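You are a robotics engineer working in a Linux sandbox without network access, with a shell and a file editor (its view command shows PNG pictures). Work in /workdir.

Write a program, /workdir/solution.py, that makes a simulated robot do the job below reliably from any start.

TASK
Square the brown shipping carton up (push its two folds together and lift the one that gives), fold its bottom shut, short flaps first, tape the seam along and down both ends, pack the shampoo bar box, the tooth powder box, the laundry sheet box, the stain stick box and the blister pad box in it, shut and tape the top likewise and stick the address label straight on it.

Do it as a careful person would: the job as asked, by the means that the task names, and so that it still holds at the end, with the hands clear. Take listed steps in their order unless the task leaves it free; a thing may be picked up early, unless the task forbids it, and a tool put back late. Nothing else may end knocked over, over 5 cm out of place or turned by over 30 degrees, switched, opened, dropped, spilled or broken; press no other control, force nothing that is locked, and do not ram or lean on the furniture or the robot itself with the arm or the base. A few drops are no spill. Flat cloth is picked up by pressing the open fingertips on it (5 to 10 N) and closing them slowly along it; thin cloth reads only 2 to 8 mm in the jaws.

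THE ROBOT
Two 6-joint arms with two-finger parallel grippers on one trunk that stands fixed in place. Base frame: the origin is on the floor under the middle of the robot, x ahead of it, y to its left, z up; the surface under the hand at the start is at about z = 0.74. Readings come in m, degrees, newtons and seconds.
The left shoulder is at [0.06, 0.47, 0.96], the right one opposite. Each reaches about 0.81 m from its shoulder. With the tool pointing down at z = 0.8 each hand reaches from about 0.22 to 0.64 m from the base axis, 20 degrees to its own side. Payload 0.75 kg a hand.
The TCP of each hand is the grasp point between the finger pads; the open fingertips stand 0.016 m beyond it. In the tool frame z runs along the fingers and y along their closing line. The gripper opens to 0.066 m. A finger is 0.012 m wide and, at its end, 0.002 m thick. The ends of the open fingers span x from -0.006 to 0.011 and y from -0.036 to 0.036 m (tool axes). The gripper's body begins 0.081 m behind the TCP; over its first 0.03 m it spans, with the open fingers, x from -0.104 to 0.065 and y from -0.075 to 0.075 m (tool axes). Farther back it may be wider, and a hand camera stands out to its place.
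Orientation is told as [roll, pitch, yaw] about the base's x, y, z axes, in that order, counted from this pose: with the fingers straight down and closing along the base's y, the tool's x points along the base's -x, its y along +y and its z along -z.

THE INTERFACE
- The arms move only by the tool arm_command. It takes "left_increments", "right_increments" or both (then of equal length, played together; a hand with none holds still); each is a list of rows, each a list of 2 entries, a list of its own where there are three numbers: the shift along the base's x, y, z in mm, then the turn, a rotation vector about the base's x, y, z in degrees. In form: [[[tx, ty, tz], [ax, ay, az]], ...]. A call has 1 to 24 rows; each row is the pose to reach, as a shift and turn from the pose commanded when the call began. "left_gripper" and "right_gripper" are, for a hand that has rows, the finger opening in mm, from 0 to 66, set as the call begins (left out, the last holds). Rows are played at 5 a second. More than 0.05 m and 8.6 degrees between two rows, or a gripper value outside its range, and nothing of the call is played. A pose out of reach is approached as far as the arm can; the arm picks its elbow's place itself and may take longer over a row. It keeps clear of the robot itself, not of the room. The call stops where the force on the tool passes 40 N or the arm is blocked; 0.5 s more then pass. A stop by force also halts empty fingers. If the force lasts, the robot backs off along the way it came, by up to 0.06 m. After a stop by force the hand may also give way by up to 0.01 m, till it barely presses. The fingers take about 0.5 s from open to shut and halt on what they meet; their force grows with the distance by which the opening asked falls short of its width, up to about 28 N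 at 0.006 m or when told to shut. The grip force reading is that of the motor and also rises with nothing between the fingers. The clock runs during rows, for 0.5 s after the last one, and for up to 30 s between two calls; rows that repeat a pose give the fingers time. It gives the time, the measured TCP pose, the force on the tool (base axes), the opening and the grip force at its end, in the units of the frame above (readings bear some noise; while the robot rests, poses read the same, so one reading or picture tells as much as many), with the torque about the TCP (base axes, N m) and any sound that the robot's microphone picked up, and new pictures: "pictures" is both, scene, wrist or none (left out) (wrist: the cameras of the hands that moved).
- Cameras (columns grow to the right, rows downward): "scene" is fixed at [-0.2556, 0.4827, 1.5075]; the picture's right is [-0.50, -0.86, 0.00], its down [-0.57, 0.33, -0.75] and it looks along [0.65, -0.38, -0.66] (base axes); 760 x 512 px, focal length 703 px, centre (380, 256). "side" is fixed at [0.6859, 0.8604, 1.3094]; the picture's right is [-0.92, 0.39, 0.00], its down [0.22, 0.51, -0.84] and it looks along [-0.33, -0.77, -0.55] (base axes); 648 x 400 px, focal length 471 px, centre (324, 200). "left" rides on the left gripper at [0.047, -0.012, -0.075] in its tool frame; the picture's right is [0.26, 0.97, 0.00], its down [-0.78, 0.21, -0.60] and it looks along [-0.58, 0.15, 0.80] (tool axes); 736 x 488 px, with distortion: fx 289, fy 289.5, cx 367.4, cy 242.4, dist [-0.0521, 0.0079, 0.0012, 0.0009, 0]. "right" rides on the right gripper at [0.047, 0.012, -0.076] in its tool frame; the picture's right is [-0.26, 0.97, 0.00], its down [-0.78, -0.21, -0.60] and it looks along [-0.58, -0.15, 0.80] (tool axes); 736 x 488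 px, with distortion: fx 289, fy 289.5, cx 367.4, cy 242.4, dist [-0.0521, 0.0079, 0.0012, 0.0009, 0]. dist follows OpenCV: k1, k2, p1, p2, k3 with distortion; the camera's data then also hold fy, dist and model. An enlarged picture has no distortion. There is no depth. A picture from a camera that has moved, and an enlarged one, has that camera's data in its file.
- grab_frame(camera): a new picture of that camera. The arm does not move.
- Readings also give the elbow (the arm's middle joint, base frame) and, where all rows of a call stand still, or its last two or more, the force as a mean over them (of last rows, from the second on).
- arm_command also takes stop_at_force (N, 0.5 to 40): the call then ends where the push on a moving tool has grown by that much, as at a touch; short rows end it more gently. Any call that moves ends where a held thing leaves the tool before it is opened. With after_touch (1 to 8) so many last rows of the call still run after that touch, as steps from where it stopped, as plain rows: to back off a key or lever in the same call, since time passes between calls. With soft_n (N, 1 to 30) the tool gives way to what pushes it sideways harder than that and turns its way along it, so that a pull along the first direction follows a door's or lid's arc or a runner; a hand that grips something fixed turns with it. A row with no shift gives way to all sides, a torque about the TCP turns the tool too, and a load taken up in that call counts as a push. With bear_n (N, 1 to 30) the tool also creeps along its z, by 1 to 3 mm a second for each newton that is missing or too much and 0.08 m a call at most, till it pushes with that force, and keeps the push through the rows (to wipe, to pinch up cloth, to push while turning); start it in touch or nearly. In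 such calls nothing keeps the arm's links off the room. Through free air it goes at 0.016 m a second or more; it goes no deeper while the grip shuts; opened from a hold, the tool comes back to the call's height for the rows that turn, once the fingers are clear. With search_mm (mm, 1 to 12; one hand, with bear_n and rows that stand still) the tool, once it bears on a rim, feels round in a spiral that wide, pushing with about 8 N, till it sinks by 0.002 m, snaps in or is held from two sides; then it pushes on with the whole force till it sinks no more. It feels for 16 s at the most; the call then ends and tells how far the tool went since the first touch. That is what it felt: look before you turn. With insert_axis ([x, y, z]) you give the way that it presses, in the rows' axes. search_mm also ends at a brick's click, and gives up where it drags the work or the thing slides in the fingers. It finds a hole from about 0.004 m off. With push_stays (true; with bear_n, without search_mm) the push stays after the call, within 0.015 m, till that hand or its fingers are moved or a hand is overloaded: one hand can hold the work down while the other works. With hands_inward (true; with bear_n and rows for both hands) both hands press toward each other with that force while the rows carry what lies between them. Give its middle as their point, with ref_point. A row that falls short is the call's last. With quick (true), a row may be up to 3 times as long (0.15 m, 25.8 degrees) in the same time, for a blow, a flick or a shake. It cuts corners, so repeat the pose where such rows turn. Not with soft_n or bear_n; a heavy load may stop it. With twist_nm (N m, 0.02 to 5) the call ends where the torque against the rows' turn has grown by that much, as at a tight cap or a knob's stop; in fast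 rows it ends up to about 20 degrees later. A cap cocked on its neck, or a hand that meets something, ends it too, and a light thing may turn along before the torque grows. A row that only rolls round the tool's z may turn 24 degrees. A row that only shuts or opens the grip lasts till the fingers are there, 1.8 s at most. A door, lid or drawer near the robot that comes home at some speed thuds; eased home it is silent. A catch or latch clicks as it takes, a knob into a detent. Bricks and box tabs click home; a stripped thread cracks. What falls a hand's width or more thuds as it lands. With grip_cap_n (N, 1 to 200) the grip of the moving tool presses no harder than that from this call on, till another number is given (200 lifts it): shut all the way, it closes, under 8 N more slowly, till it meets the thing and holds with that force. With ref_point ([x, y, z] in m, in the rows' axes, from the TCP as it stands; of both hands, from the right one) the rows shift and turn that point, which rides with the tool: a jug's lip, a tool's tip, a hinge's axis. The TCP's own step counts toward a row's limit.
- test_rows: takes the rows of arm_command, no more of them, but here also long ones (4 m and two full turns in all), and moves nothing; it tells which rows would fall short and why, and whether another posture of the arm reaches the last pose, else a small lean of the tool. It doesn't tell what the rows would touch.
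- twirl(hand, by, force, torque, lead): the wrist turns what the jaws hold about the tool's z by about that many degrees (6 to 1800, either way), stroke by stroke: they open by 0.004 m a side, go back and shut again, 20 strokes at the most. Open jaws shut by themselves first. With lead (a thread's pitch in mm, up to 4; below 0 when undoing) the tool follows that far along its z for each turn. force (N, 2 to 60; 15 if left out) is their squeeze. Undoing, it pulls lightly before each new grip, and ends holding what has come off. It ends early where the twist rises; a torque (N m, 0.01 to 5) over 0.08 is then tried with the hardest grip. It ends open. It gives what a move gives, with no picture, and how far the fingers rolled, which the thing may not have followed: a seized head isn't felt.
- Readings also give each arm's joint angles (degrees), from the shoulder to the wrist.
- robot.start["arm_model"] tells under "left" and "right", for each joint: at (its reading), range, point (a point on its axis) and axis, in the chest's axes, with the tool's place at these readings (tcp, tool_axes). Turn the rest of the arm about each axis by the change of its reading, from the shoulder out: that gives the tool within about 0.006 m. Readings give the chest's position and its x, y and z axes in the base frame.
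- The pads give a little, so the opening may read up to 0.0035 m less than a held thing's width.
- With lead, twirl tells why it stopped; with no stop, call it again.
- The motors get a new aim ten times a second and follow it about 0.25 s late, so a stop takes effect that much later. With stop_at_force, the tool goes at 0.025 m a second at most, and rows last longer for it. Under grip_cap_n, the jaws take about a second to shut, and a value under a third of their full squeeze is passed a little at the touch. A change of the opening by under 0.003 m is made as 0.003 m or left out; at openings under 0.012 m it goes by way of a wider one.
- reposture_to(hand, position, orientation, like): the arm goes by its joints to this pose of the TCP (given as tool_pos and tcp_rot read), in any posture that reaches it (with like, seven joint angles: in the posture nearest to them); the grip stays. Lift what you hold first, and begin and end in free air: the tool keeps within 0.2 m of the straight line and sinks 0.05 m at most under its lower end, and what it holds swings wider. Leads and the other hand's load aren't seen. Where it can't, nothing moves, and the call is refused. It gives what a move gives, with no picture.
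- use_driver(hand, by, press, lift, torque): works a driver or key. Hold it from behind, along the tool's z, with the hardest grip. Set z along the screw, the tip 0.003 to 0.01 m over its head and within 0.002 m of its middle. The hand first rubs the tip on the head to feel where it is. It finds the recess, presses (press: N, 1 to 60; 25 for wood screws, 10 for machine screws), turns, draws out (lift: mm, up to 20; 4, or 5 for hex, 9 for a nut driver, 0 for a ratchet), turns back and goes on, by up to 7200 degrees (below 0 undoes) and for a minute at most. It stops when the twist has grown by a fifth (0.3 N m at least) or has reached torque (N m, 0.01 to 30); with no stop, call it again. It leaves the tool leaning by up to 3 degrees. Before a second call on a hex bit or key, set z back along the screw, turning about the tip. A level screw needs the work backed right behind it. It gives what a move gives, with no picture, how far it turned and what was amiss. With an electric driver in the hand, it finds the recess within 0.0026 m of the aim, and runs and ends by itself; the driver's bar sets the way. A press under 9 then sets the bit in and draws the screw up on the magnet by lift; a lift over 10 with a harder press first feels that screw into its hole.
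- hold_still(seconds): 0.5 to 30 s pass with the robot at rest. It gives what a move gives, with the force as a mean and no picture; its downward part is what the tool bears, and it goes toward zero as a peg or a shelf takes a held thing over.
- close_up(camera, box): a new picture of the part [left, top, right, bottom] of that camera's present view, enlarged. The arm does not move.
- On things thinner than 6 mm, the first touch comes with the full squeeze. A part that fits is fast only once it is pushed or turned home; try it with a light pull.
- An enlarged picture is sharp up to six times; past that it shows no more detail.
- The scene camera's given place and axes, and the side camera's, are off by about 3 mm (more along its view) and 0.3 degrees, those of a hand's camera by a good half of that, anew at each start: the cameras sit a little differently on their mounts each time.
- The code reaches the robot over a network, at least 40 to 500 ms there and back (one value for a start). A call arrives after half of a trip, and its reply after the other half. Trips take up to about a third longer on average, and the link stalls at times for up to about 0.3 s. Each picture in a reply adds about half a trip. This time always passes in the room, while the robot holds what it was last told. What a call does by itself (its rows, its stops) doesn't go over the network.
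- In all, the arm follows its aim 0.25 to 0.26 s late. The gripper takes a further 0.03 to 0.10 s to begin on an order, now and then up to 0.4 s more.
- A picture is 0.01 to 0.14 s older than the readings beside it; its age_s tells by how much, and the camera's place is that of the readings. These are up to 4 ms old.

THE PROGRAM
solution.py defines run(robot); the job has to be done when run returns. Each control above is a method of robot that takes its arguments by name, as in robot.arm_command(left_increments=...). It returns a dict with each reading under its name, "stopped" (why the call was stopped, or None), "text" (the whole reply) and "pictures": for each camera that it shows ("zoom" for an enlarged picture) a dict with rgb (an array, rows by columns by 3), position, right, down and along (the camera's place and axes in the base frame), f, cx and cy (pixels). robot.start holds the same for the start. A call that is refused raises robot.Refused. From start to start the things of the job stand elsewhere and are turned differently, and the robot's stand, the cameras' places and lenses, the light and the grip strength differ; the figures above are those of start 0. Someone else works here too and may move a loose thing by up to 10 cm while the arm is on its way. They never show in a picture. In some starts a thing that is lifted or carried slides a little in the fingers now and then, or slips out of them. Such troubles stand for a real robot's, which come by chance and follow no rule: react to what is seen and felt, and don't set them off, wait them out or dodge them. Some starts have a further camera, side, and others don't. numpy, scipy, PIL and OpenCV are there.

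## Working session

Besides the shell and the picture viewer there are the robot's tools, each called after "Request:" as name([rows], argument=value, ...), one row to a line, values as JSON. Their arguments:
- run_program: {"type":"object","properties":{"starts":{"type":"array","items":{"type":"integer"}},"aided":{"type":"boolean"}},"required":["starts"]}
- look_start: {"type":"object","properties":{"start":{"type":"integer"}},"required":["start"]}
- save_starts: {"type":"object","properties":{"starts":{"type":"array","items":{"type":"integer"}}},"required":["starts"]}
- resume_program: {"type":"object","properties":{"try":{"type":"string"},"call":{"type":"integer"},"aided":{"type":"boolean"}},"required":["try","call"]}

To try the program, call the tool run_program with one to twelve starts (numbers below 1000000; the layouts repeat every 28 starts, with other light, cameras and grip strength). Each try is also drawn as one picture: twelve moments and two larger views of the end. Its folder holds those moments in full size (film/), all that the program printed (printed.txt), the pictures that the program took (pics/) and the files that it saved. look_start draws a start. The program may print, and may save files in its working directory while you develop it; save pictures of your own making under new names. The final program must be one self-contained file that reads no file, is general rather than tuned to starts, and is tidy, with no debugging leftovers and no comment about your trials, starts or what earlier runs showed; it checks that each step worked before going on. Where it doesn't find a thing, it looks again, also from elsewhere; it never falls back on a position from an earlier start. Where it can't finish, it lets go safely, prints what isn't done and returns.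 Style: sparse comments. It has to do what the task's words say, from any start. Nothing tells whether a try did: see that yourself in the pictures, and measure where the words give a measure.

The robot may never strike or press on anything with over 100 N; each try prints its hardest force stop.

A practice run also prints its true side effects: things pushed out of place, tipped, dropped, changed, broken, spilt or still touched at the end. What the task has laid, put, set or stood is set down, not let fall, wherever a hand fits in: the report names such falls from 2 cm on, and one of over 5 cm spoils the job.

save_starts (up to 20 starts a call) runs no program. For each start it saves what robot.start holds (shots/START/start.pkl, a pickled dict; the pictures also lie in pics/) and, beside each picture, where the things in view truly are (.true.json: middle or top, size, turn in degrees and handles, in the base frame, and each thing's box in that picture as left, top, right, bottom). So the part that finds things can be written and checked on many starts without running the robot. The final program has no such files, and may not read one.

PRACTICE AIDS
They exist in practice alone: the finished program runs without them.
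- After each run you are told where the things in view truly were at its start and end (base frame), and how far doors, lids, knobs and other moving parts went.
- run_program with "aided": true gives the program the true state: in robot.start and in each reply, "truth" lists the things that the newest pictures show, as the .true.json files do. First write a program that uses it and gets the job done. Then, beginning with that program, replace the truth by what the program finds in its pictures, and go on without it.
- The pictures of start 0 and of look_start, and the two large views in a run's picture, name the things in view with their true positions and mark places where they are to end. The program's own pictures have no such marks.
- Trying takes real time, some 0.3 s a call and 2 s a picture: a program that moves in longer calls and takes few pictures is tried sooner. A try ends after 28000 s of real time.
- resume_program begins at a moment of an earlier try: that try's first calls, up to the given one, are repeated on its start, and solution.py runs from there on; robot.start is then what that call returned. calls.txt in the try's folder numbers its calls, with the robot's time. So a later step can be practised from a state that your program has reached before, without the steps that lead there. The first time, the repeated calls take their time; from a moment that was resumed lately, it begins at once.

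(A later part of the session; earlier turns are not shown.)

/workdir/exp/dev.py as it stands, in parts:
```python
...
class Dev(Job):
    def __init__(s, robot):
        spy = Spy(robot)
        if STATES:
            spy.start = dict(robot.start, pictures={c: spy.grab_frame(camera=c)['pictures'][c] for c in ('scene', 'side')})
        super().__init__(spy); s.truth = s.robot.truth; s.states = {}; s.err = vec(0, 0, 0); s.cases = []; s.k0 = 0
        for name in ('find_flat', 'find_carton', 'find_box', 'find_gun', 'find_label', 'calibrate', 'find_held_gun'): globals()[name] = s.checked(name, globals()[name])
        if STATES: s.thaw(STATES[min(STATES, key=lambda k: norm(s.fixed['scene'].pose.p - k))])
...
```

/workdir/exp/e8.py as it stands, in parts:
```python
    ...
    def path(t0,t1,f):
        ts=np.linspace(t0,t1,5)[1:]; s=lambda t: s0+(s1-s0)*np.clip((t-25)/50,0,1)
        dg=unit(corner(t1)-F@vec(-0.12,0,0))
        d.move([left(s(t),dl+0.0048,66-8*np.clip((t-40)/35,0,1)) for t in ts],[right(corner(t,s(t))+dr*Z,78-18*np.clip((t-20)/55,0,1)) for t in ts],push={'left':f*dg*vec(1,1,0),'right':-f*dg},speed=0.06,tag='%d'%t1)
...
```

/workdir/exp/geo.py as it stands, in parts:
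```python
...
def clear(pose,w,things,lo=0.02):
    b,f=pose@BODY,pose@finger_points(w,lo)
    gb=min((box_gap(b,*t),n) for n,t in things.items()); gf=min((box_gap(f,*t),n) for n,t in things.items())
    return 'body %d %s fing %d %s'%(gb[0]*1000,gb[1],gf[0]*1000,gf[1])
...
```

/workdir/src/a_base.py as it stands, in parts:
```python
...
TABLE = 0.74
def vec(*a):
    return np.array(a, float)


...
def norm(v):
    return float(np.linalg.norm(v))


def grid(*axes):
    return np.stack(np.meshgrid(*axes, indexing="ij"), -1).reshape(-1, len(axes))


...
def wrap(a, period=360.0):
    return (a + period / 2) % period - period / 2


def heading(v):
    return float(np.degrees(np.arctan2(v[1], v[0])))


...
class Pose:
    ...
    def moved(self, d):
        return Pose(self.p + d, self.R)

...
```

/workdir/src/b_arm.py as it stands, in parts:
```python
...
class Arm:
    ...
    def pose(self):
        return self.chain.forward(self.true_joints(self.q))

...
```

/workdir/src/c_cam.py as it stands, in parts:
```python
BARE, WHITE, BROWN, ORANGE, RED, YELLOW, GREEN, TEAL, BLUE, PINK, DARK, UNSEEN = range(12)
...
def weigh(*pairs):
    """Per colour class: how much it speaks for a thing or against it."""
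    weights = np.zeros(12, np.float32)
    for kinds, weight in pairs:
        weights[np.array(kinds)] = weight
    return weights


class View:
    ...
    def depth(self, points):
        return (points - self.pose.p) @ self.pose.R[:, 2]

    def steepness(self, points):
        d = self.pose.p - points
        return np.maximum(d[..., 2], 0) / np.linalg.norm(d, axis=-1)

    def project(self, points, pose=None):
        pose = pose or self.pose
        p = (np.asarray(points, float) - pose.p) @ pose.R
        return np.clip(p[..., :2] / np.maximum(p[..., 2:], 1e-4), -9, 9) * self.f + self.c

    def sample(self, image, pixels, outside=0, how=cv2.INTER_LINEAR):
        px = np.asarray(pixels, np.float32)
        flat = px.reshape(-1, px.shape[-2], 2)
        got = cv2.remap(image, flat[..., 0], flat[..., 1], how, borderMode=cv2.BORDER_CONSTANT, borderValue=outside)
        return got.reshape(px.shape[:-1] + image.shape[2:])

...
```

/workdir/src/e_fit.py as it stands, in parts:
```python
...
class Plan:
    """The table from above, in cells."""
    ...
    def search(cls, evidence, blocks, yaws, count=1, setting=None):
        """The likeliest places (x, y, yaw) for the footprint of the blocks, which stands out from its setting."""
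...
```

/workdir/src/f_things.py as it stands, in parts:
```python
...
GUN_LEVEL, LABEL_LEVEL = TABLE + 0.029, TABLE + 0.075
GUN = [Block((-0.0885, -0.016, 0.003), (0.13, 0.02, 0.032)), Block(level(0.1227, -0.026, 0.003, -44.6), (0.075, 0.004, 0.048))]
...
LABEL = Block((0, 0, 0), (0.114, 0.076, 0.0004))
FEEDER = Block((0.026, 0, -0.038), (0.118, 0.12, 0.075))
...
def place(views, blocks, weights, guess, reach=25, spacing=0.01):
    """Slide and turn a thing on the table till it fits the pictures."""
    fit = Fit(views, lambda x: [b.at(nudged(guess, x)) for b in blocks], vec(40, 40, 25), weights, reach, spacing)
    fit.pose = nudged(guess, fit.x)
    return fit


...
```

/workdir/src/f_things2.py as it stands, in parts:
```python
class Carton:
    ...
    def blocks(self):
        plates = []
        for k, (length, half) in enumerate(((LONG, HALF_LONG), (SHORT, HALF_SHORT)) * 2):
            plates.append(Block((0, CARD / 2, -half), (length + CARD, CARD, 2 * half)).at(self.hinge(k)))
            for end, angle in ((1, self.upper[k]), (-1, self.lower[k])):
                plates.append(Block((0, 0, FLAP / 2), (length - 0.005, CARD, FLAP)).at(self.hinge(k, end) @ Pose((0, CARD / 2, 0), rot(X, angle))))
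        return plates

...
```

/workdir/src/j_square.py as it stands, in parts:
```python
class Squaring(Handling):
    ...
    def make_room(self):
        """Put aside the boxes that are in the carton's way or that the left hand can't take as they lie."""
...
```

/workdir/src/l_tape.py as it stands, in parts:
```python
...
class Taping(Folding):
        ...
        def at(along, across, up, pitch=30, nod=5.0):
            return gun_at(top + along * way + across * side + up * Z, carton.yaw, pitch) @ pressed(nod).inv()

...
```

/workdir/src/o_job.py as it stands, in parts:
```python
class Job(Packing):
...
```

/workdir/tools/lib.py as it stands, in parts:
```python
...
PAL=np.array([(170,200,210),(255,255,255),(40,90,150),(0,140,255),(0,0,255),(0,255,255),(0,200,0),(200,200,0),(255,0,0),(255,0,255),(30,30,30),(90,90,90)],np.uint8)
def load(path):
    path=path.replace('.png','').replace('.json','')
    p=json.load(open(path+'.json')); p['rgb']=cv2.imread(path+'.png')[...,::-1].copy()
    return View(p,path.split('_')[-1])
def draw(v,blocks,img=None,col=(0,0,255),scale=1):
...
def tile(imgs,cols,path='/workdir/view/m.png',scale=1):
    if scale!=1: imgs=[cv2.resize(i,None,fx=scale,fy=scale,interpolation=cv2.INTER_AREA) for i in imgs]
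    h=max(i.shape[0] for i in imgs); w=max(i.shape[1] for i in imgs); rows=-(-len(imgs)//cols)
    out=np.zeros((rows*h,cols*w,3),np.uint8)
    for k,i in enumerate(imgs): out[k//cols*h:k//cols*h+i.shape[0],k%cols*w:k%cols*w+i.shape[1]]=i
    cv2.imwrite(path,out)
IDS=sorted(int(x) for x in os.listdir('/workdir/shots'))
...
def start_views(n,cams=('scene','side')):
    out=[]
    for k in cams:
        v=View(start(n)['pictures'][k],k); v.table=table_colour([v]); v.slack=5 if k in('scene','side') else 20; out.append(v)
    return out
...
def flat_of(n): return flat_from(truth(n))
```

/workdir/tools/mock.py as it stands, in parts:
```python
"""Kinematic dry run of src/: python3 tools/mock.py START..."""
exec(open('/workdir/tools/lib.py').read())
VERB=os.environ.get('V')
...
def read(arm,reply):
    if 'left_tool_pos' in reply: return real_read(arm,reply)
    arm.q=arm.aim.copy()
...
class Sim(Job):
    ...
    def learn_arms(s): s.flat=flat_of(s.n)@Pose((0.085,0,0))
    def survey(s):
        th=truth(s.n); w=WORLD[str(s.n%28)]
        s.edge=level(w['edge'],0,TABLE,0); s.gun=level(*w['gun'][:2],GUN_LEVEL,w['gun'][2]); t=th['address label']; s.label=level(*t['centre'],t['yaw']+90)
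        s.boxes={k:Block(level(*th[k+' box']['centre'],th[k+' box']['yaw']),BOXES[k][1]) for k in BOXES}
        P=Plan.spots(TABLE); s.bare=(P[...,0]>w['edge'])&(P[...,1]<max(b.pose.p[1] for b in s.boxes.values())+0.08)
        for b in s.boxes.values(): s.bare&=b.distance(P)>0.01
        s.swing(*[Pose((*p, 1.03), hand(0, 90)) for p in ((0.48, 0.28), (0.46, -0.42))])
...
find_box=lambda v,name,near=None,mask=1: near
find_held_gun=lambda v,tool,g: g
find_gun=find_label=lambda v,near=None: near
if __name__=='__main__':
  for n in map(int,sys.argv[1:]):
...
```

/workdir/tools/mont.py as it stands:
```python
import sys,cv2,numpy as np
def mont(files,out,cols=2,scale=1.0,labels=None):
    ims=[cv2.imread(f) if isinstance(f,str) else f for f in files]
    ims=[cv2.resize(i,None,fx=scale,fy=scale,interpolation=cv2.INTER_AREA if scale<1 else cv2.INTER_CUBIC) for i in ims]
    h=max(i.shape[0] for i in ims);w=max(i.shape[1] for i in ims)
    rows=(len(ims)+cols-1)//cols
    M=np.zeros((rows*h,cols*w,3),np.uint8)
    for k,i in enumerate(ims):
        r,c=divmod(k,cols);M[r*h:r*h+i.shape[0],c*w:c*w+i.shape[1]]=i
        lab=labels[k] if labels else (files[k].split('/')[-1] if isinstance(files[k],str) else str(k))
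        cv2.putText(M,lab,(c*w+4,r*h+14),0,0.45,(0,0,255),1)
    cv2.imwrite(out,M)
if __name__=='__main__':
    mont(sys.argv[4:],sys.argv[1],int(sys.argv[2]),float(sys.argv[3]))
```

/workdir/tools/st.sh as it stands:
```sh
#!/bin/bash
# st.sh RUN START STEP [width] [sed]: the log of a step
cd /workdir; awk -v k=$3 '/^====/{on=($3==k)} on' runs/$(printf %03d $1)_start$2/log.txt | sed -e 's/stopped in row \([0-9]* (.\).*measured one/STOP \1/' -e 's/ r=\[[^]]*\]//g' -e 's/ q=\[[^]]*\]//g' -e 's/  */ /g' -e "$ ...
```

```bash
cd /workdir; tools/st.sh 62 5 2 | sed -n '18,32p' | cut -c1-150; tools/st.sh 62 5 13 | cut -c1-150;  tools/st.sh 62 2 2 | head -9 | cut -c1-150; for k in 9 11 12 14 15; do tools/st.sh 62 5 $k | grep 'see find'; done
```

```text
[42] pick:14 | l [633 84 774] d=[0.9 0.0 0.9] F=[-9 8 4] w=65.9 
[43] pick:15 | l [634 84 775] d=[2.4 -0.4 2.6] F=[-7 6 4] w=40.5 
[44] pick:20 STOP 3 (l | l [632 86 830] d=[-0.0 -0.0 -0.0] F=[1 -2 0] w=11.8 
!!!! [44] make room: the arms were stopped: STOP 3 (l
[47] back_off:2 | l [633 86 830] d=[0.1 0.7 -0.4] F=[11 -9 -4] w=0.0 | r [463 -422 1030] d=[0.4 -0.0 -0.9] F=[-6 0 0] w=65.9 
[48] back_off:3 | r [463 -422 1029] d=[0.6 -0.1 -1.4] F=[-7 -2 -3] w=60.1 
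[49] back_off:4 | l [597 98 961] d=[-1.7 2.7 -4.6] F=[2 -1 -5] w=0.0 | r [462 -422 1179] d=[-0.9 -0.0 -1.7] F=[-11 -2 -9] w=60.1 
==== [49] 2 make room t=73 rt=222
[51] pick:6 | l [552 195 882] d=[-0.4 -4.3 11.4] F=[-12 6 -1] w=65.9 
[52] pick:7 | l [552 200 875] d=[0.2 0.7 4.2] F=[2 -1 2] w=65.9 
 see blister pad [551, 201, 753]/172 NONE 0.2s
[54] pick:12 | l [550 202 813] d=[-0.6 0.2 6.6] F=[2 -1 3] w=65.9 
[55] pick:13 | l [551 202 806] d=[0.1 0.1 0.2] F=[2 -2 2] w=65.9 
[56] pick:14 | l [551 202 761] d=[-0.2 0.7 0.2] F=[1 0 3] w=65.9 
[57] pick:15 | l [550 202 761] d=[-0.3 1.0 -0.3] F=[-6 2 6] w=47.0 
==== [319] 13 pack the shampoo bar box t=499 rt=1788
[322] find_boxes:4 | l [333 328 1044] d=[2.7 -2.0 3.9] F=[-4 3 -4] w=65.9 
 see shampoo bar [391, 430, 757]/158 err [1.8, -0.3, 0.0]/-0.1 0.1s
 see laundry sheet [364, 309, 755]/123 err [1.3, -1.7, 0.0]/0.0 0.0s
 see tooth powder [469, 564, 758]/38 err [-0.2, 0.3, 0.0]/-0.8 0.0s
 see blister pad [488, 343, 753]/-17 err [1.6, -0.9, 0.0]/-0.1 0.0s
[324] pick:6 | l [431 414 873] d=[-0.8 -0.0 2.5] F=[-7 1 1] w=65.9 
[325] pick:7 | l [432 414 872] d=[0.0 -0.1 1.4] F=[9 -2 -1] w=65.9 
 see shampoo bar [391, 430, 757]/158 err [4.1, -3.2, 0.0]/-0.2 0.0s
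[327] pick:12 | l [415 419 810] d=[-2.6 0.8 1.0] F=[2 -1 2] w=65.9 
[328] pick:13 | l [418 419 809] d=[0.7 0.4 -0.1] F=[-6 1 2] w=65.9 
[329] pick:14 | l [404 423 767] d=[-1.5 0.0 1.3] F=[2 -1 3] w=65.9 
[330] pick:15 | l [403 424 765] d=[-2.5 1.2 -0.2] F=[3 -1 6] w=49.3 
[331] pick:20 | l [406 423 821] d=[-0.3 -0.2 0.8] F=[0 0 -6] w=49.1 
[332] stow:9 | l [408 422 971] d=[2.0 -1.2 0.7] F=[1 0 -5] w=49.1 
[334] stow:10 | l [403 -18 976] d=[2.5 -1.2 -3.7] F=[-6 10 -2] w=49.1 
[335] stow:11 | l [403 -19 985] d=[2.9 -2.1 4.8] F=[8 -13 0] w=49.1 
 see find_carton [375, 17, 792]/-90 err [0.4, 4.9, 0.6]/-0.1 corner 89(89) flaps [0, -1, 2, 4]([-1, 1, 1, 2]) 0.9s
[340] stow:14 | l [402 -16 868] d=[1.4 -0.9 3.4] F=[1 -2 3] w=49.1 
[341] stow:15 | l [404 -15 824] d=[0.5 -0.4 3.5] F=[0 -2 2] w=49.1 
[342] set_down:1 | l [404 -14 795] d=[0.7 0.5 2.2] F=[0 0 2] w=49.1 
[343] set_down:2 | l [403 -15 793] d=[-0.1 -0.3 0.9] F=[2 -2 2] w=49.1 
[344] set_down:5 | l [403 -15 781] d=[-0.2 -0.1 0.1] F=[1 -1 2] w=49.1 
[345] set_down:7 | l [403 -15 781] d=[-0.2 -0.3 0.1] F=[0 0 2] w=63.2 
[346] stow:17 | l [403 -20 981] d=[2.0 -4.9 0.8] F=[1 -1 -4] w=63.2 
==== [24] 2 make room t=24 rt=84
[25] pick:6 | l [394 304 872] d=[0.7 -0.1 1.2] F=[7 -3 -2] w=66.0 
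 see laundry sheet [394, 305, 755]/60 err [-2.5, -3.9, 0.0]/0.1 0.0s
[27] pick:12 | l [391 300 805] d=[0.1 -0.8 -0.7] F=[1 -1 3] w=66.0 
[28] pick:14 | l [389 301 758] d=[-2.6 -0.4 -2.6] F=[-2 1 3] w=66.0 
[29] pick:15 | l [389 300 758] d=[-2.5 -1.3 -3.4] F=[-2 1 1] w=0.2 
!!!! [29] make room: the jaws missed the laundry sheet box
[32] back_off:2 | l [389 300 758] d=[-2.5 -1.3 -3.5] F=[-2 1 2] w=0.2 | r [461 -419 1031] d=[0.7 0.5 1.2] F=[-3 -1 0] w=66.0 
[33] back_off:3 | l [389 300 758] d=[-2.4 -1.0 -3.5] F=[-3 1 2] w=59.5 | r [461 -419 1031] d=[0.8 0.9 1.0] F=[1 0 1] w=60.0 
 see find_carton [369, 0, 876]/-174 err [-0.3, -1.3, 0.8]/0.1 corner 91(91) flaps [90, 90, 90, 90]([90, 90, 90, 90]) 0.2s
 see find_carton [370, 0, 876]/93 err [-0.9, 1.3, 0.8]/-0.4 corner 92(91) flaps [91, 90, 91, 90]([90, 90, 90, 90]) 0.2s
 see find_carton [334, -3, 829]/-91 err [0.2, 1.3, -0.2]/-0.2 corner 91(91) flaps [90, 90, 89, 90]([90, 90, 90, 90]) 0.2s
 see find_carton [375, 17, 792]/-90 err [0.0, 3.0, 0.6]/-0.0 corner 88(89) flaps [0, 0, 1, 2]([-1, 1, 1, 2]) 0.9s
 see find_carton [375, 17, 792]/-90 err [-0.1, 4.3, 0.5]/-0.2 corner 88(89) flaps [0, -1, 2, 5]([-1, 1, 1, 2]) 0.9s
 see find_carton [380, 15, 792]/-89 err [-0.2, 3.7, 0.5]/-0.4 corner 89(89) flaps [0, -1, 2, 7]([-1, 1, 1, 2]) 0.8s
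```

View /workdir/runs/062_start5/film.png

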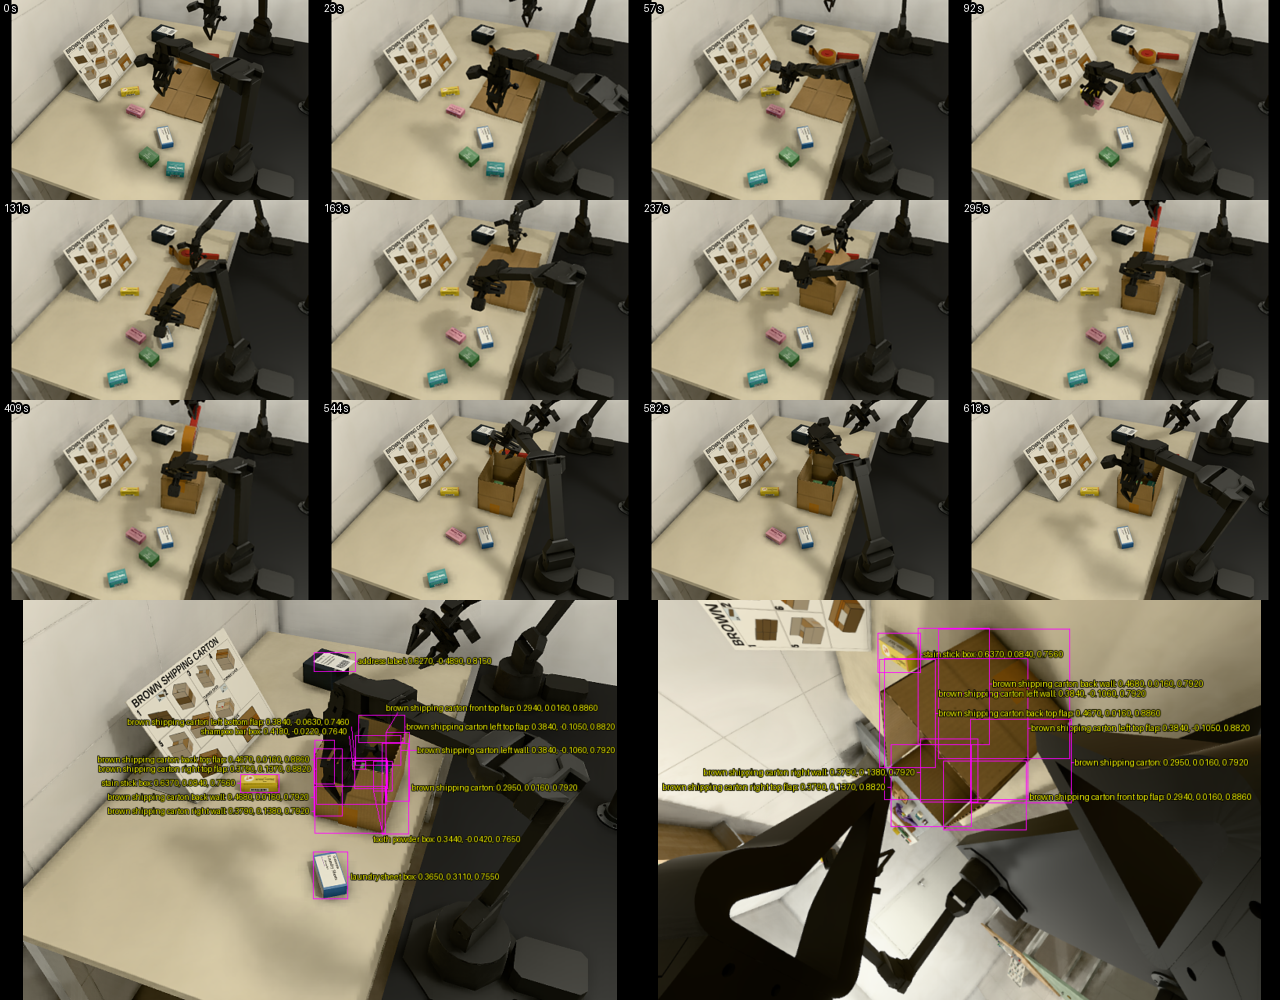

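```bash
cd /workdir; cat tools/lib.py; cat runs/062_start5/pics/0*_left.json | head -c 700; echo; cat $(ls runs/062_start5/pics/*zoom.json | head -1); echo; ls runs/062_start5/pics/*.png | wc -l; grep -cE 'grab|close' runs/062_start5/calls.txt; ls runs/062_start5/pics | grep png | head -12 | tr '\n' ' '; cat runs/062_start5/pics/001*.json; du -sh runs; df -h . | tail -1
```

```text
import sys,pickle,json,glob,os,time,numpy as np
for f in sorted(glob.glob('/workdir/src/*.py')):
    if os.path.basename(f)[0]<=os.environ.get('UPTO','z'): exec(compile(open(f).read(),f,'exec'))
np.set_printoptions(precision=2,suppress=True,linewidth=220)
PAL=np.array([(170,200,210),(255,255,255),(40,90,150),(0,140,255),(0,0,255),(0,255,255),(0,200,0),(200,200,0),(255,0,0),(255,0,255),(30,30,30),(90,90,90)],np.uint8)
def load(path):
    path=path.replace('.png','').replace('.json','')
    p=json.load(open(path+'.json')); p['rgb']=cv2.imread(path+'.png')[...,::-1].copy()
    return View(p,path.split('_')[-1])
def draw(v,blocks,img=None,col=(0,0,255),scale=1):
    if img is None: img=cv2.resize(v.rgb[...,::-1],None,fx=scale,fy=scale,interpolation=cv2.INTER_CUBIC)
    for b in blocks:
        c=b.corners()
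        if v.depth(c).min()<0.01: continue
        px=np.round(((v.project(c)+0.5)*scale-0.5)*16).astype(np.int32)
        for a in range(8):
            for bit in(1,2,4):
                if not a&bit: cv2.line(img,tuple(px[a].tolist()),tuple(px[a+bit].tolist()),col,1,cv2.LINE_AA,4)
    return img
def tile(imgs,cols,path='/workdir/view/m.png',scale=1):
    if scale!=1: imgs=[cv2.resize(i,None,fx=scale,fy=scale,interpolation=cv2.INTER_AREA) for i in imgs]
    h=max(i.shape[0] for i in imgs); w=max(i.shape[1] for i in imgs); rows=-(-len(imgs)//cols)
    out=np.zeros((rows*h,cols*w,3),np.uint8)
    for k,i in enumerate(imgs): out[k//cols*h:k//cols*h+i.shape[0],k%cols*w:k%cols*w+i.shape[1]]=i
    cv2.imwrite(path,out)
IDS=sorted(int(x) for x in os.listdir('/workdir/shots'))
def truth(n):
    th={}
    for m in IDS:
        if m%28==n%28:
            for f in glob.glob(f'/workdir/shots/{m}/pics/*.true.json'):
                for t in json.load(open(f))['things']: th[t['name'].replace('brown shipping carton','C').strip()]=t
    return th
def start(n): return pickle.load(open(f'/workdir/shots/{n}/start.pkl','rb'))
def start_views(n,cams=('scene','side')):
    out=[]
    for k in cams:
        v=View(start(n)['pictures'][k],k); v.table=table_colour([v]); v.slack=5 if k in('scene','side') else 20; out.append(v)
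    return out
def flat_from(th):
    if 'C' in th: t=th['C']; return Pose([*t['centre'][:2],0.74],rot(Z,t['yaw']))
    t=th['C left wall']; R=rot(Z,heading(t['axis'])+90); return Pose(vec(*t['centre'][:2],0.74)+0.035*R[:,0],R)
def flat_of(n): return flat_from(truth(n))
{"position": [0.3403, 0.2536, 1.0734], "right": [-0.2525, 0.9675, 0.012], "down": [0.7833, 0.197, 0.5895], "along": [0.568, 0.1582, -0.8077], "f": 289.0, "cx": 367.4, "cy": 242.4, "fy": 289.5, "dist": [-0.0521, 0.0079, 0.0012, 0.0009, 0], "model": "radial", "age_s": 0.033}{"position": [0.2984, 0.2018, 1.0166], "right": [0.617, 0.6795, -0.3969], "down": [0.6707, -0.1902, 0.717], "along": [0.4117, -0.7087, -0.5731], "f": 289.0, "cx": 367.4, "cy": 242.4, "fy": 289.5, "dist": [-0.0521, 0.0079, 0.0012, 0.0009, 0], "model": "radial", "age_s": 0.055}{"position": [0.2365, 0.3821, 0.9955], "right": [-0.5071, 0.3746, -0.7763], "down": [0.7321, 0.6624, -0.1586], "along": [0.4547, -0.6488, -0.6101], "f"
{"position": [0.1245, 1.05, 1.6962], "right": [-0.9395, -0.3427, 0.0], "down": [-0.232, 0.6362, -0.7358], "along": [0.2521, -0.6913, -0.6771], "f": 1257.8, "cx": 243.2, "cy": 298.9, "age_s": 0.106}
124
120
000_left.png 000_right.png 000_scene.png 000_side.png 001_scene.png 002_side.png 003_scene.png 004_side.png 006_left.png 007_right.png 010_left.png 011_right.png {"position": [0.1245, 1.05, 1.6962], "right": [-0.9395, -0.3427, 0.0], "down": [-0.232, 0.6362, -0.7358], "along": [0.2521, -0.6913, -0.6771], "f": 703.4, "cx": 380.0, "cy": 256.0, "age_s": 0.057}1.3G	runs
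/dev/vda        252G  3.1G   79G   4% /
```

```bash
cd /workdir; cat > tools/cases.py <<'E'
"""Replays finder calls of runs: cases(RUNS) yields dicts with views, a, k, want."""
exec(open('/workdir/tools/lib.py').read())
def r0(v,k=1): return np.round(np.array(v)*k).astype(int).tolist()
def back(v):
    if isinstance(v,tuple) and v and v[0] in('Pose','Block','Carton'):
        o=object.__new__(globals()[v[0]]); vars(o).update({k:back(x) for k,x in v[1].items()}); return o
    return [back(x) for x in v] if isinstance(v,list) else v
def cases(runs,f=None):
    for r in runs:
        for d in sorted(glob.glob('/workdir/runs/%03d_start%s'%((r,'*') if isinstance(r,int) else r))):
            if not os.path.exists(d+'/cases.pkl'): continue
            calls=[int(l.split()[0]) for l in open(d+'/calls.txt') if 'grab' in l or 'close' in l]
            pics=[p for p in sorted(glob.glob(d+'/pics/*.png'),key=lambda p:int(os.path.basename(p).split('_')[0])) if '/000_' not in p]
            where=dict(zip(calls[::-1],pics[::-1])); cache={}
            for i,c in enumerate(pickle.load(open(d+'/cases.pkl','rb'))):
                if f and c['f']!=f: continue
                def views(c=c,where=where,cache=cache):
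                    out=[]
                    for m in c['views']:
                        key=m['n'],tuple(np.round(m['table'])),m['slack']
                        if key not in cache:
                            if len(cache)>20: cache.clear()
                            v=load(where[m['n']]); vars(v).update({k:back(x) if k in('pose','mount') else x for k,x in m.items()}); v.path=where[m['n']]; cache[key]=v
                        out.append(cache[key])
                    return out
                want=back(c['want'])
                if want is not None and c['f'] not in('find_held_gun','calibrate'):
                    if isinstance(want,Pose): want=want.moved(c['err'])
                    else: want.pose=want.pose.moved(c['err'])
                yield dict(c,views=views,a=back(c['a']),want=want,tag='%s#%d s%d'%(d.split('/')[-1].replace('_start','/'),i,c['step']))
P=lambda o:getattr(o,'pose',o)
def judge(c,got):
    w=c['want']
    if w is None: return 'notruth' if not got else 'notruth found %s'%r0(P(got).p,1000),0
    if not got: return 'NONE',99
    d,t=P(got).p-P(w).p,wrap(P(got).yaw-P(w).yaw,180 if c['f']=='find_box' else 360)
    return '%s/%.0f'%(r0(d,1000),t),max(1000*norm(d),1.5*abs(t))
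def show(c,got,blocks,cols=3,scale=0.6,kinds=False,crop=None,path='/workdir/view/m.png'):
    imgs=[]
    for v in c['views']():
        for img in [v.rgb[...,::-1].copy()]+([PAL[v.kinds]] if kinds else []):
            if c['want'] is not None: draw(v,blocks(c['want']),img,(0,255,0))
            if got: draw(v,blocks(got),img,(255,0,255))
            if crop:
                p=P(c['want'] or got).p; px=v.project(p); h=int(crop*v.f[0]/max(v.depth(p),0.05))+5
                if v.depth(p)<0 or (px<0).any() or (px>v.size).any(): continue
                img=cv2.resize(cv2.getRectSubPix(img,(2*h,2*h),tuple(map(float,px))),(300,300),interpolation=cv2.INTER_CUBIC)
            imgs.append(img)
    tile(imgs,cols,path,1 if crop else scale)
if __name__=='__main__':
    f=sys.argv[1]; errs=[]; t0=time.time()
    for c in cases([int(r) if r.isdigit() else (int(r.split('/')[0]),r.split('/')[1]) for r in sys.argv[2:]],f):
        got=globals()[f](c['views'](),*c['a'],**c['k']); s,e=judge(c,got)
        if c['want'] is not None: errs.append(e)
        if e>float(os.environ.get('E',7)): print(c['tag'],c['k'].get('name') or (c['a'][0] if f=='find_box' else ''),len(c['views']()),s)
    print(f,len(errs),'median %.1f'%np.median(errs),'p90 %.1f'%np.percentile(errs,90),'%.0fs'%(time.time()-t0))
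E
export OMP_NUM_THREADS=1; for f in find_box find_gun find_label find_flat; do python tools/cases.py $f 61 62; done
```

```text
062/19#10 s2 laundry sheet 1 [-27, 19, 0]/-90
062/19#11 s2 laundry sheet 1 [-27, 19, 0]/-89
062/2#10 s2 laundry sheet 1 [-6, -13, 0]/-1
062/3#6 s1 laundry sheet 6 [-13, 31, 35]/-88
062/5#11 s2 blister pad 1 NONE
062/5#40 s14 tooth powder 1 [5, -5, 0]/1
find_box 86 median 2.7 p90 5.8 13s
062/5#19 s8  3 NONE
062/5#25 s10  3 NONE
find_gun 15 median 2.9 p90 61.5 11s
062/3#3 s1  6 NONE
find_label 9 median 1.8 p90 24.3 4s
061/9#0 s0  2 [-6, -7, 0]/-0
062/22#0 s0  2 [-2, -13, 0]/-0
find_flat 17 median 3.5 p90 7.9 6s
```

```bash
cd /workdir; cat > /tmp/a.py <<'E'
__name__='x'
exec(open('/workdir/tools/cases.py').read())
C={c['tag'].split()[0]:c for c in cases([62])}
rows=[]
for tag,crop in (('062/19#10',0.12),('062/2#10',0.12),('062/5#11',0.12),('062/5#19',0.2),('062/3#6',0.1)):
    c=C[tag]; got=globals()[c['f']](c['views'](),*c['a'],**c['k'])
    show(c,got,(lambda o:[b.at(o) for b in GUN]) if c['f']=='find_gun' else lambda o:[o],cols=20,kinds=True,crop=crop)
    im=cv2.imread('/workdir/view/m.png'); rows+=[im[:,i:i+300] for i in range(0,im.shape[1],300) if im[:,i:i+300].any()]
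tile(rows,6,scale=0.8)
E
python /tmp/a.py
```

```text
(no output)
```

View /workdir/view/m.png

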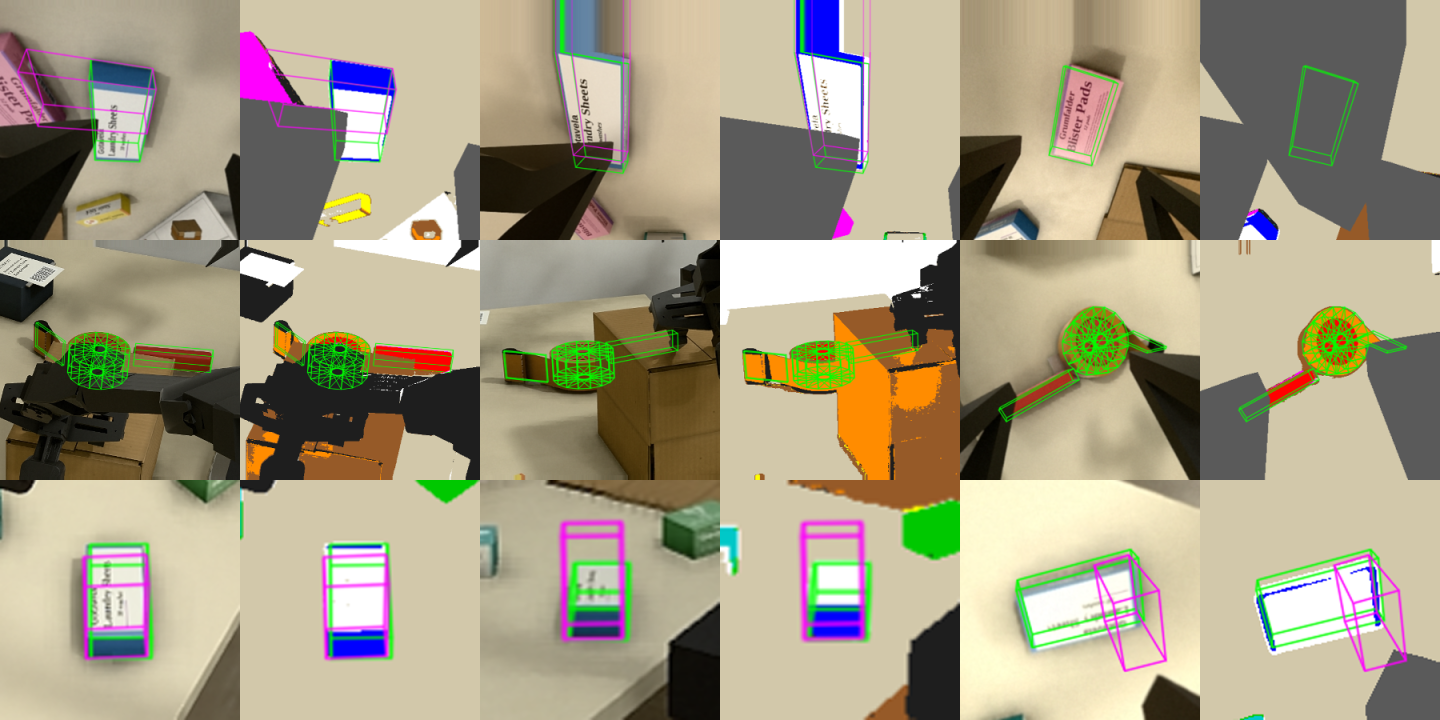

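```bash
cd /workdir; cat > /tmp/a.py <<'E'
__name__='x'
exec(open('/workdir/tools/cases.py').read())
C={c['tag'].split()[0]:c for c in cases([(62,'3')])}
c=C['062/3#3']; V=c['views']()
show(c,None,lambda o:[LABEL.at(o)],cols=8,kinds=True,crop=0.13)
fit=place([v for v in V if v.steepness(c['want'].p)>0.4], [LABEL], weigh(([WHITE], 1), ([DARK], -1), ([BARE], -0.7)), c['want'], 15, 0.006); print(fit.share,fit.support,fit.x,[v.steepness(c['want'].p) for v in V])
evidence = Plan.evidence(V, weigh((range(DARK), 0.2), ([WHITE], 1), ([DARK], -1)), LABEL_LEVEL)
print(Plan.search(evidence, [LABEL], np.arange(-180, 180, 10), 4, FEEDER))
im=cv2.imread('view/m.png'); cv2.imwrite('view/m.png',cv2.resize(im,None,fx=0.6,fy=0.6,interpolation=cv2.INTER_AREA))
E
python /tmp/a.py
```

```text
0.48534201954397393 149 [-1.77  7.68 11.55] [np.float64(0.467865603221653), np.float64(0.24044169116602213), np.float64(0.31136059250395026), np.float64(0.6315718997427853), np.float64(0.355829567326302), np.float64(0.8667308746069922)]
[(np.float64(0.2360000000000001), np.float64(-0.47999999999999976), np.int64(-180)), (np.float64(0.20800000000000007), np.float64(-0.22799999999999954), np.int64(120)), (np.float64(0.2360000000000001), np.float64(-0.5679999999999998), np.int64(-180)), (np.float64(0.2360000000000001), np.float64(-0.5239999999999998), np.int64(-180))]
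```

View /workdir/view/m.png

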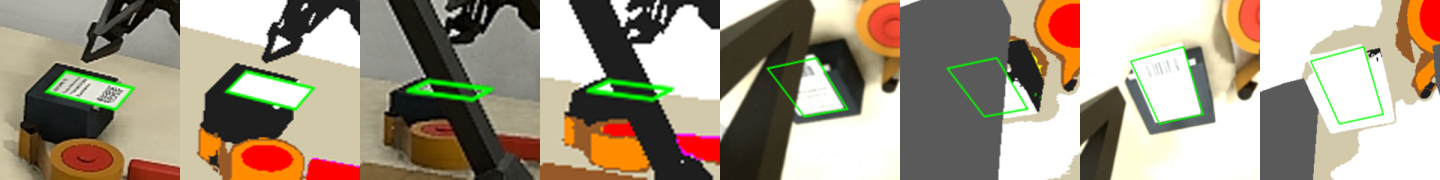

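```bash
cd /workdir; python tools/mont.py view/m.png 6 0.33 $(ls runs/062_start3/pics/*_right.png | head -7) $(ls runs/062_start3/pics/*_left.png | head -11); cat > /tmp/a.py <<'E'
__name__='x'
exec(open('/workdir/tools/cases.py').read())
for c in cases([61,62],'find_label'):
    print(c['tag'],{m['name']:r0(m['table']) for m in c['views']})
E
python /tmp/a.py
```

```text
Traceback (most recent call last):
  File "/tmp/a.py", line 4, in <module>
    print(c['tag'],{m['name']:r0(m['table']) for m in c['views']})
                                                      ~^^^^^^^^^
TypeError: 'function' object is not iterable
```

View /workdir/view/m.png

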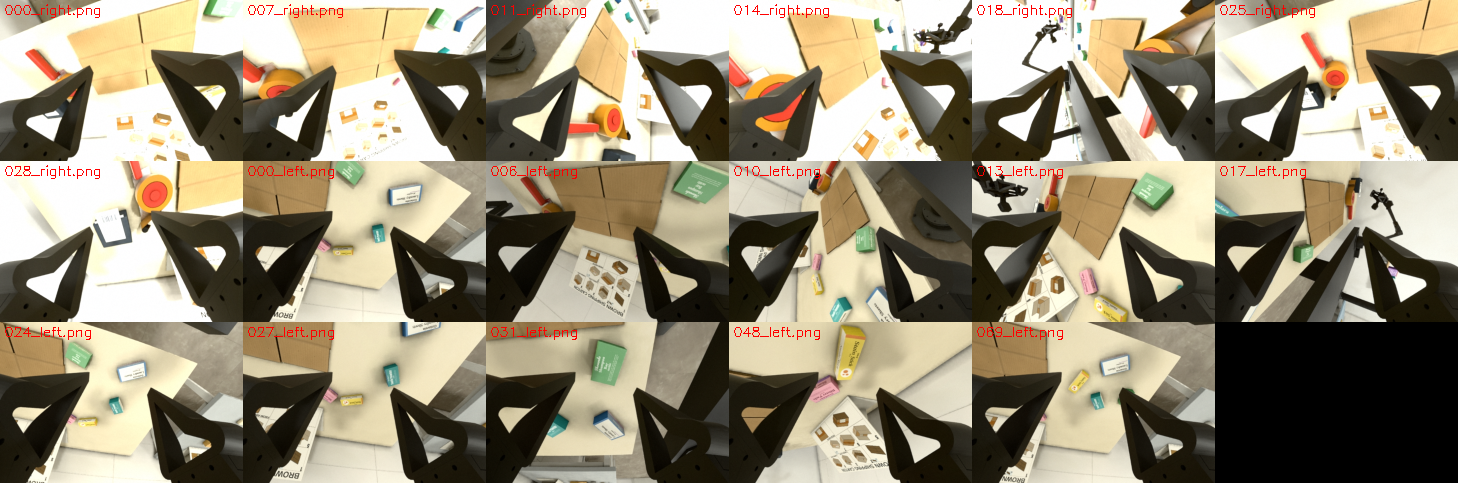

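```bash
cd /workdir; cat > /tmp/a.py <<'E'
exec(open('/workdir/tools/lib.py').read())
rows=[]
for n in IDS:
    F=flat_of(n)@Pose((0.085,0,0)); out=[]
    for v in start_views(n,('scene','side','left','right')):
        spots=grid(np.arange(0.3,0.66,0.01),np.arange(-0.6,0.6,0.01),[TABLE]); px=v.sample(v.rgb,v.project(spots)).astype(int)
        pale=px[(px[:,2]>0.72*px[:,0])&(px[:,1]>90)]
        c=v.sample(v.rgb,v.project(F@grid(np.linspace(-.18,.18,20),np.linspace(-.12,.12,12),[0.01]))).astype(int); c=c[(c[:,0]>90)&(c[:,2]<0.72*c[:,0])]
        rows.append((n,v.name,np.mean(pale[:,1]>250) if len(pale) else -1,np.median(pale,0) if len(pale) else 0,np.median(c,0) if len(c)>10 else vec(0,0,0),v.table))
for name in ('scene','side','left','right'):
    R=[r for r in rows if r[1]==name]
    print(name,'green',np.percentile([r[3][1] for r in R],[0,10,50,90,100]),'table/carton',np.percentile([r[5][1]/r[4][1] for r in R if r[4][1] and r[2]<0.05],[0,10,50,90,100]))
    for r in R:
        if r[2]>0.1: print('  ',r[0],'%.2f'%r[2],r[3],r[4],r[5].round())
E
python /tmp/a.py
```

```text
scene green [150.   163.25 181.   203.3  226.  ] table/carton [1.05 1.47 1.55 1.66 1.72]
   579 0.12 [196. 185. 159.] [175. 140.  89.] [203. 192. 162.]
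side green [125.  152.  171.5 190.3 214. ] table/carton [1.46 1.5  1.57 1.66 1.81]
left green [132.   160.85 180.75 216.   244.  ] table/carton [1.43 1.52 1.59 1.7  2.  ]
   4 0.15 [253. 244. 209.] [185.  132.   70.5] [234. 199. 152.]
   14 0.14 [239. 225. 195.] [185. 149.  99.] [235. 223. 193.]
right green [139.  163.  183.5 214.3 255. ] table/carton [1.32 1.43 1.5  1.58 1.64]
   3 0.88 [255. 255. 252.] [254. 225. 149.] [255. 254. 215.]
   8 0.18 [235. 223. 186.] [201. 164. 107.] [229. 217. 180.]
```

```bash
cd /workdir; cat > /tmp/a.py <<'E'
__name__='x'
exec(open('/workdir/tools/mock.py').read())
Sim.check=lambda *a:None
def pick(s,arm,name,box,grip,jaws):
    R=grip.R; z=R[:,2]; roll=np.degrees(np.arcsin(R[2,1])); yaw=wrap(heading(R[:,1])-90); pitch=np.degrees(np.arctan2(z[0],-z[2]))
    s.events.append('%s:%s(%s/%d)[p%d y%d r%d]'%(arm.name[0],name[:2],r0(box.pose.p[:2],100),wrap(box.pose.yaw,180),pitch,yaw,roll))
    return Job.pick(s,arm,name,box,grip,jaws)
Sim.pick=pick
for n in map(int,sys.argv[1:]):
    job=Sim(n); job.events=[]; job.learn_arms(); job.survey(); job.make_room(); print(n,*job.events)
E
export OMP_NUM_THREADS=1; (python /tmp/a.py $(seq 0 2 27) > /tmp/a.txt & python /tmp/a.py $(seq 1 2 27) > /tmp/b.txt; wait); cat /tmp/a.txt /tmp/b.txt | sort -n | sed 's/, /,/g'
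```

```text
0 l:sh([27,30]/-27)[p0 y0 r0] l:to([38,28]/-40)[p0 y0 r0]
1 l:sh([30,20]/-80)[p0 y0 r0] l:bl([56,14]/-23)[p10 y0 r0]
2 l:la([39,30]/60)[p0 y0 r0] l:st([58,13]/-31)[p20 y0 r0]
3 l:sh([35,23]/71)[p0 y0 r0] l:st([68,29]/-67)[p21 y0 r21] nudge bl l:bl([69,16]/19)[p38 y-11 r-11]
4 l:sh([35,21]/8)[p0 y0 r0] l:bl([66,20]/6)[p30 y0 r-11]
5 l:to([27,45]/13)[p0 y0 r0] l:st([64,8]/30)[p33 y-23 r-21] l:bl([55,20]/-7)[p0 y0 r0]
6 l:sh([57,21]/23)[p10 y0 r0] l:la([28,14]/-11)[p0 y0 r0]
7
8 l:st([63,14]/32)[p21 y0 r-21]
9 l:bl([73,31]/-5)[p40 y0 r0]
10
11 l:bl([73,41]/-44)[p30 y0 r11]
12 l:la([71,35]/-70)[p30 y0 r11] l:st([66,18]/48)[p16 y-11 r-21]
13 l:sh([32,5]/85)[p0 y0 r0] l:to([43,8]/-31)[p0 y0 r0] l:st([52,17]/-18)[p0 y0 r0] r:bl([66,-16]/73)[p38 y-11 r-11] l:bl([31,-11]/-41)[p30 y0 r0]
14 l:sh([43,24]/28)[p0 y0 r0] nudge la l:la([62,7]/-77)[p40 y0 r11]
15 l:st([65,15]/89)[p27 y11 r21] l:bl([70,36]/-51)[p30 y0 r11]
16 l:sh([26,38]/-15)[p0 y11 r0]
17 l:bl([56,7]/58)[p17 y11 r11]
18
19 l:la([70,46]/-79)[p10 y0 r11] l:st([71,18]/44)[p33 y-23 r-21]
20 l:sh([38,40]/-3)[p0 y0 r0] l:st([68,21]/-84)[p27 y11 r21]
21 nudge bl l:bl([71,25]/29)[p38 y-11 r-11]
22 l:la([43,28]/-87)[p0 y0 r0] l:st([67,17]/-72)[p31 y0 r21]
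23 l:sh([30,20]/70)[p0 y0 r0]
24 l:to([50,24]/33)[p0 y0 r0] r:bl([60,-6]/-14)[p38 y11 r11] l:bl([34,12]/-1)[p0 y0 r0]
25 l:st([62,5]/86)[p33 y23 r21]
26 l:la([30,35]/-25)[p0 y0 r0]
27 l:la([29,40]/-39)[p0 y0 r0]
```

```bash
cd /workdir; ls; wc -l src/*.py exp/*.py; cat build.sh
```

```text
__pycache__
build.sh
exp
old
pics
runs
shots
solution.py
src
start0
tools
view
   128 src/a_base.py
   178 src/b_arm.py
    84 src/c_cam.py
   117 src/d_robot.py
   142 src/e_fit.py
   135 src/f_things.py
    60 src/f_things2.py
    66 src/g_calib.py
   120 src/h_watch.py
   142 src/i_boxes.py
   132 src/j_square.py
    82 src/k_fold.py
   151 src/l_tape.py
    63 src/m_turn.py
    89 src/n_pack.py
    47 src/o_job.py
   176 exp/dev.py
    17 exp/e1.py
    75 exp/e10.py
    50 exp/e11.py
    27 exp/e12.py
    47 exp/e13.py
    27 exp/e14.py
    21 exp/e15.py
    46 exp/e16.py
    25 exp/e17.py
    22 exp/e18.py
    32 exp/e19.py
    22 exp/e2.py
    42 exp/e20.py
    13 exp/e21.py
    18 exp/e22.py
    15 exp/e23.py
    20 exp/e24.py
    12 exp/e25.py
    26 exp/e26.py
    19 exp/e27.py
    12 exp/e28.py
     9 exp/e29.py
    48 exp/e3.py
     8 exp/e30.py
    11 exp/e31.py
    17 exp/e32.py
    20 exp/e33.py
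    23 exp/e34.py
    40 exp/e4.py
    60 exp/e5.py
    58 exp/e6.py
    57 exp/e7.py
    59 exp/e8.py
    10 exp/e8a.py
    36 exp/e9.py
    31 exp/geo.py
    11 exp/gun.py
     7 exp/once.py
     1 exp/state.py
  3006 total
#!/bin/bash
# usage: build.sh exp/file.py  (dev build)
cd /workdir; for f in src/*.py exp/dev.py "$@"; do cat $f; echo; echo; done > solution.py; python3 -m py_compile solution.py
```

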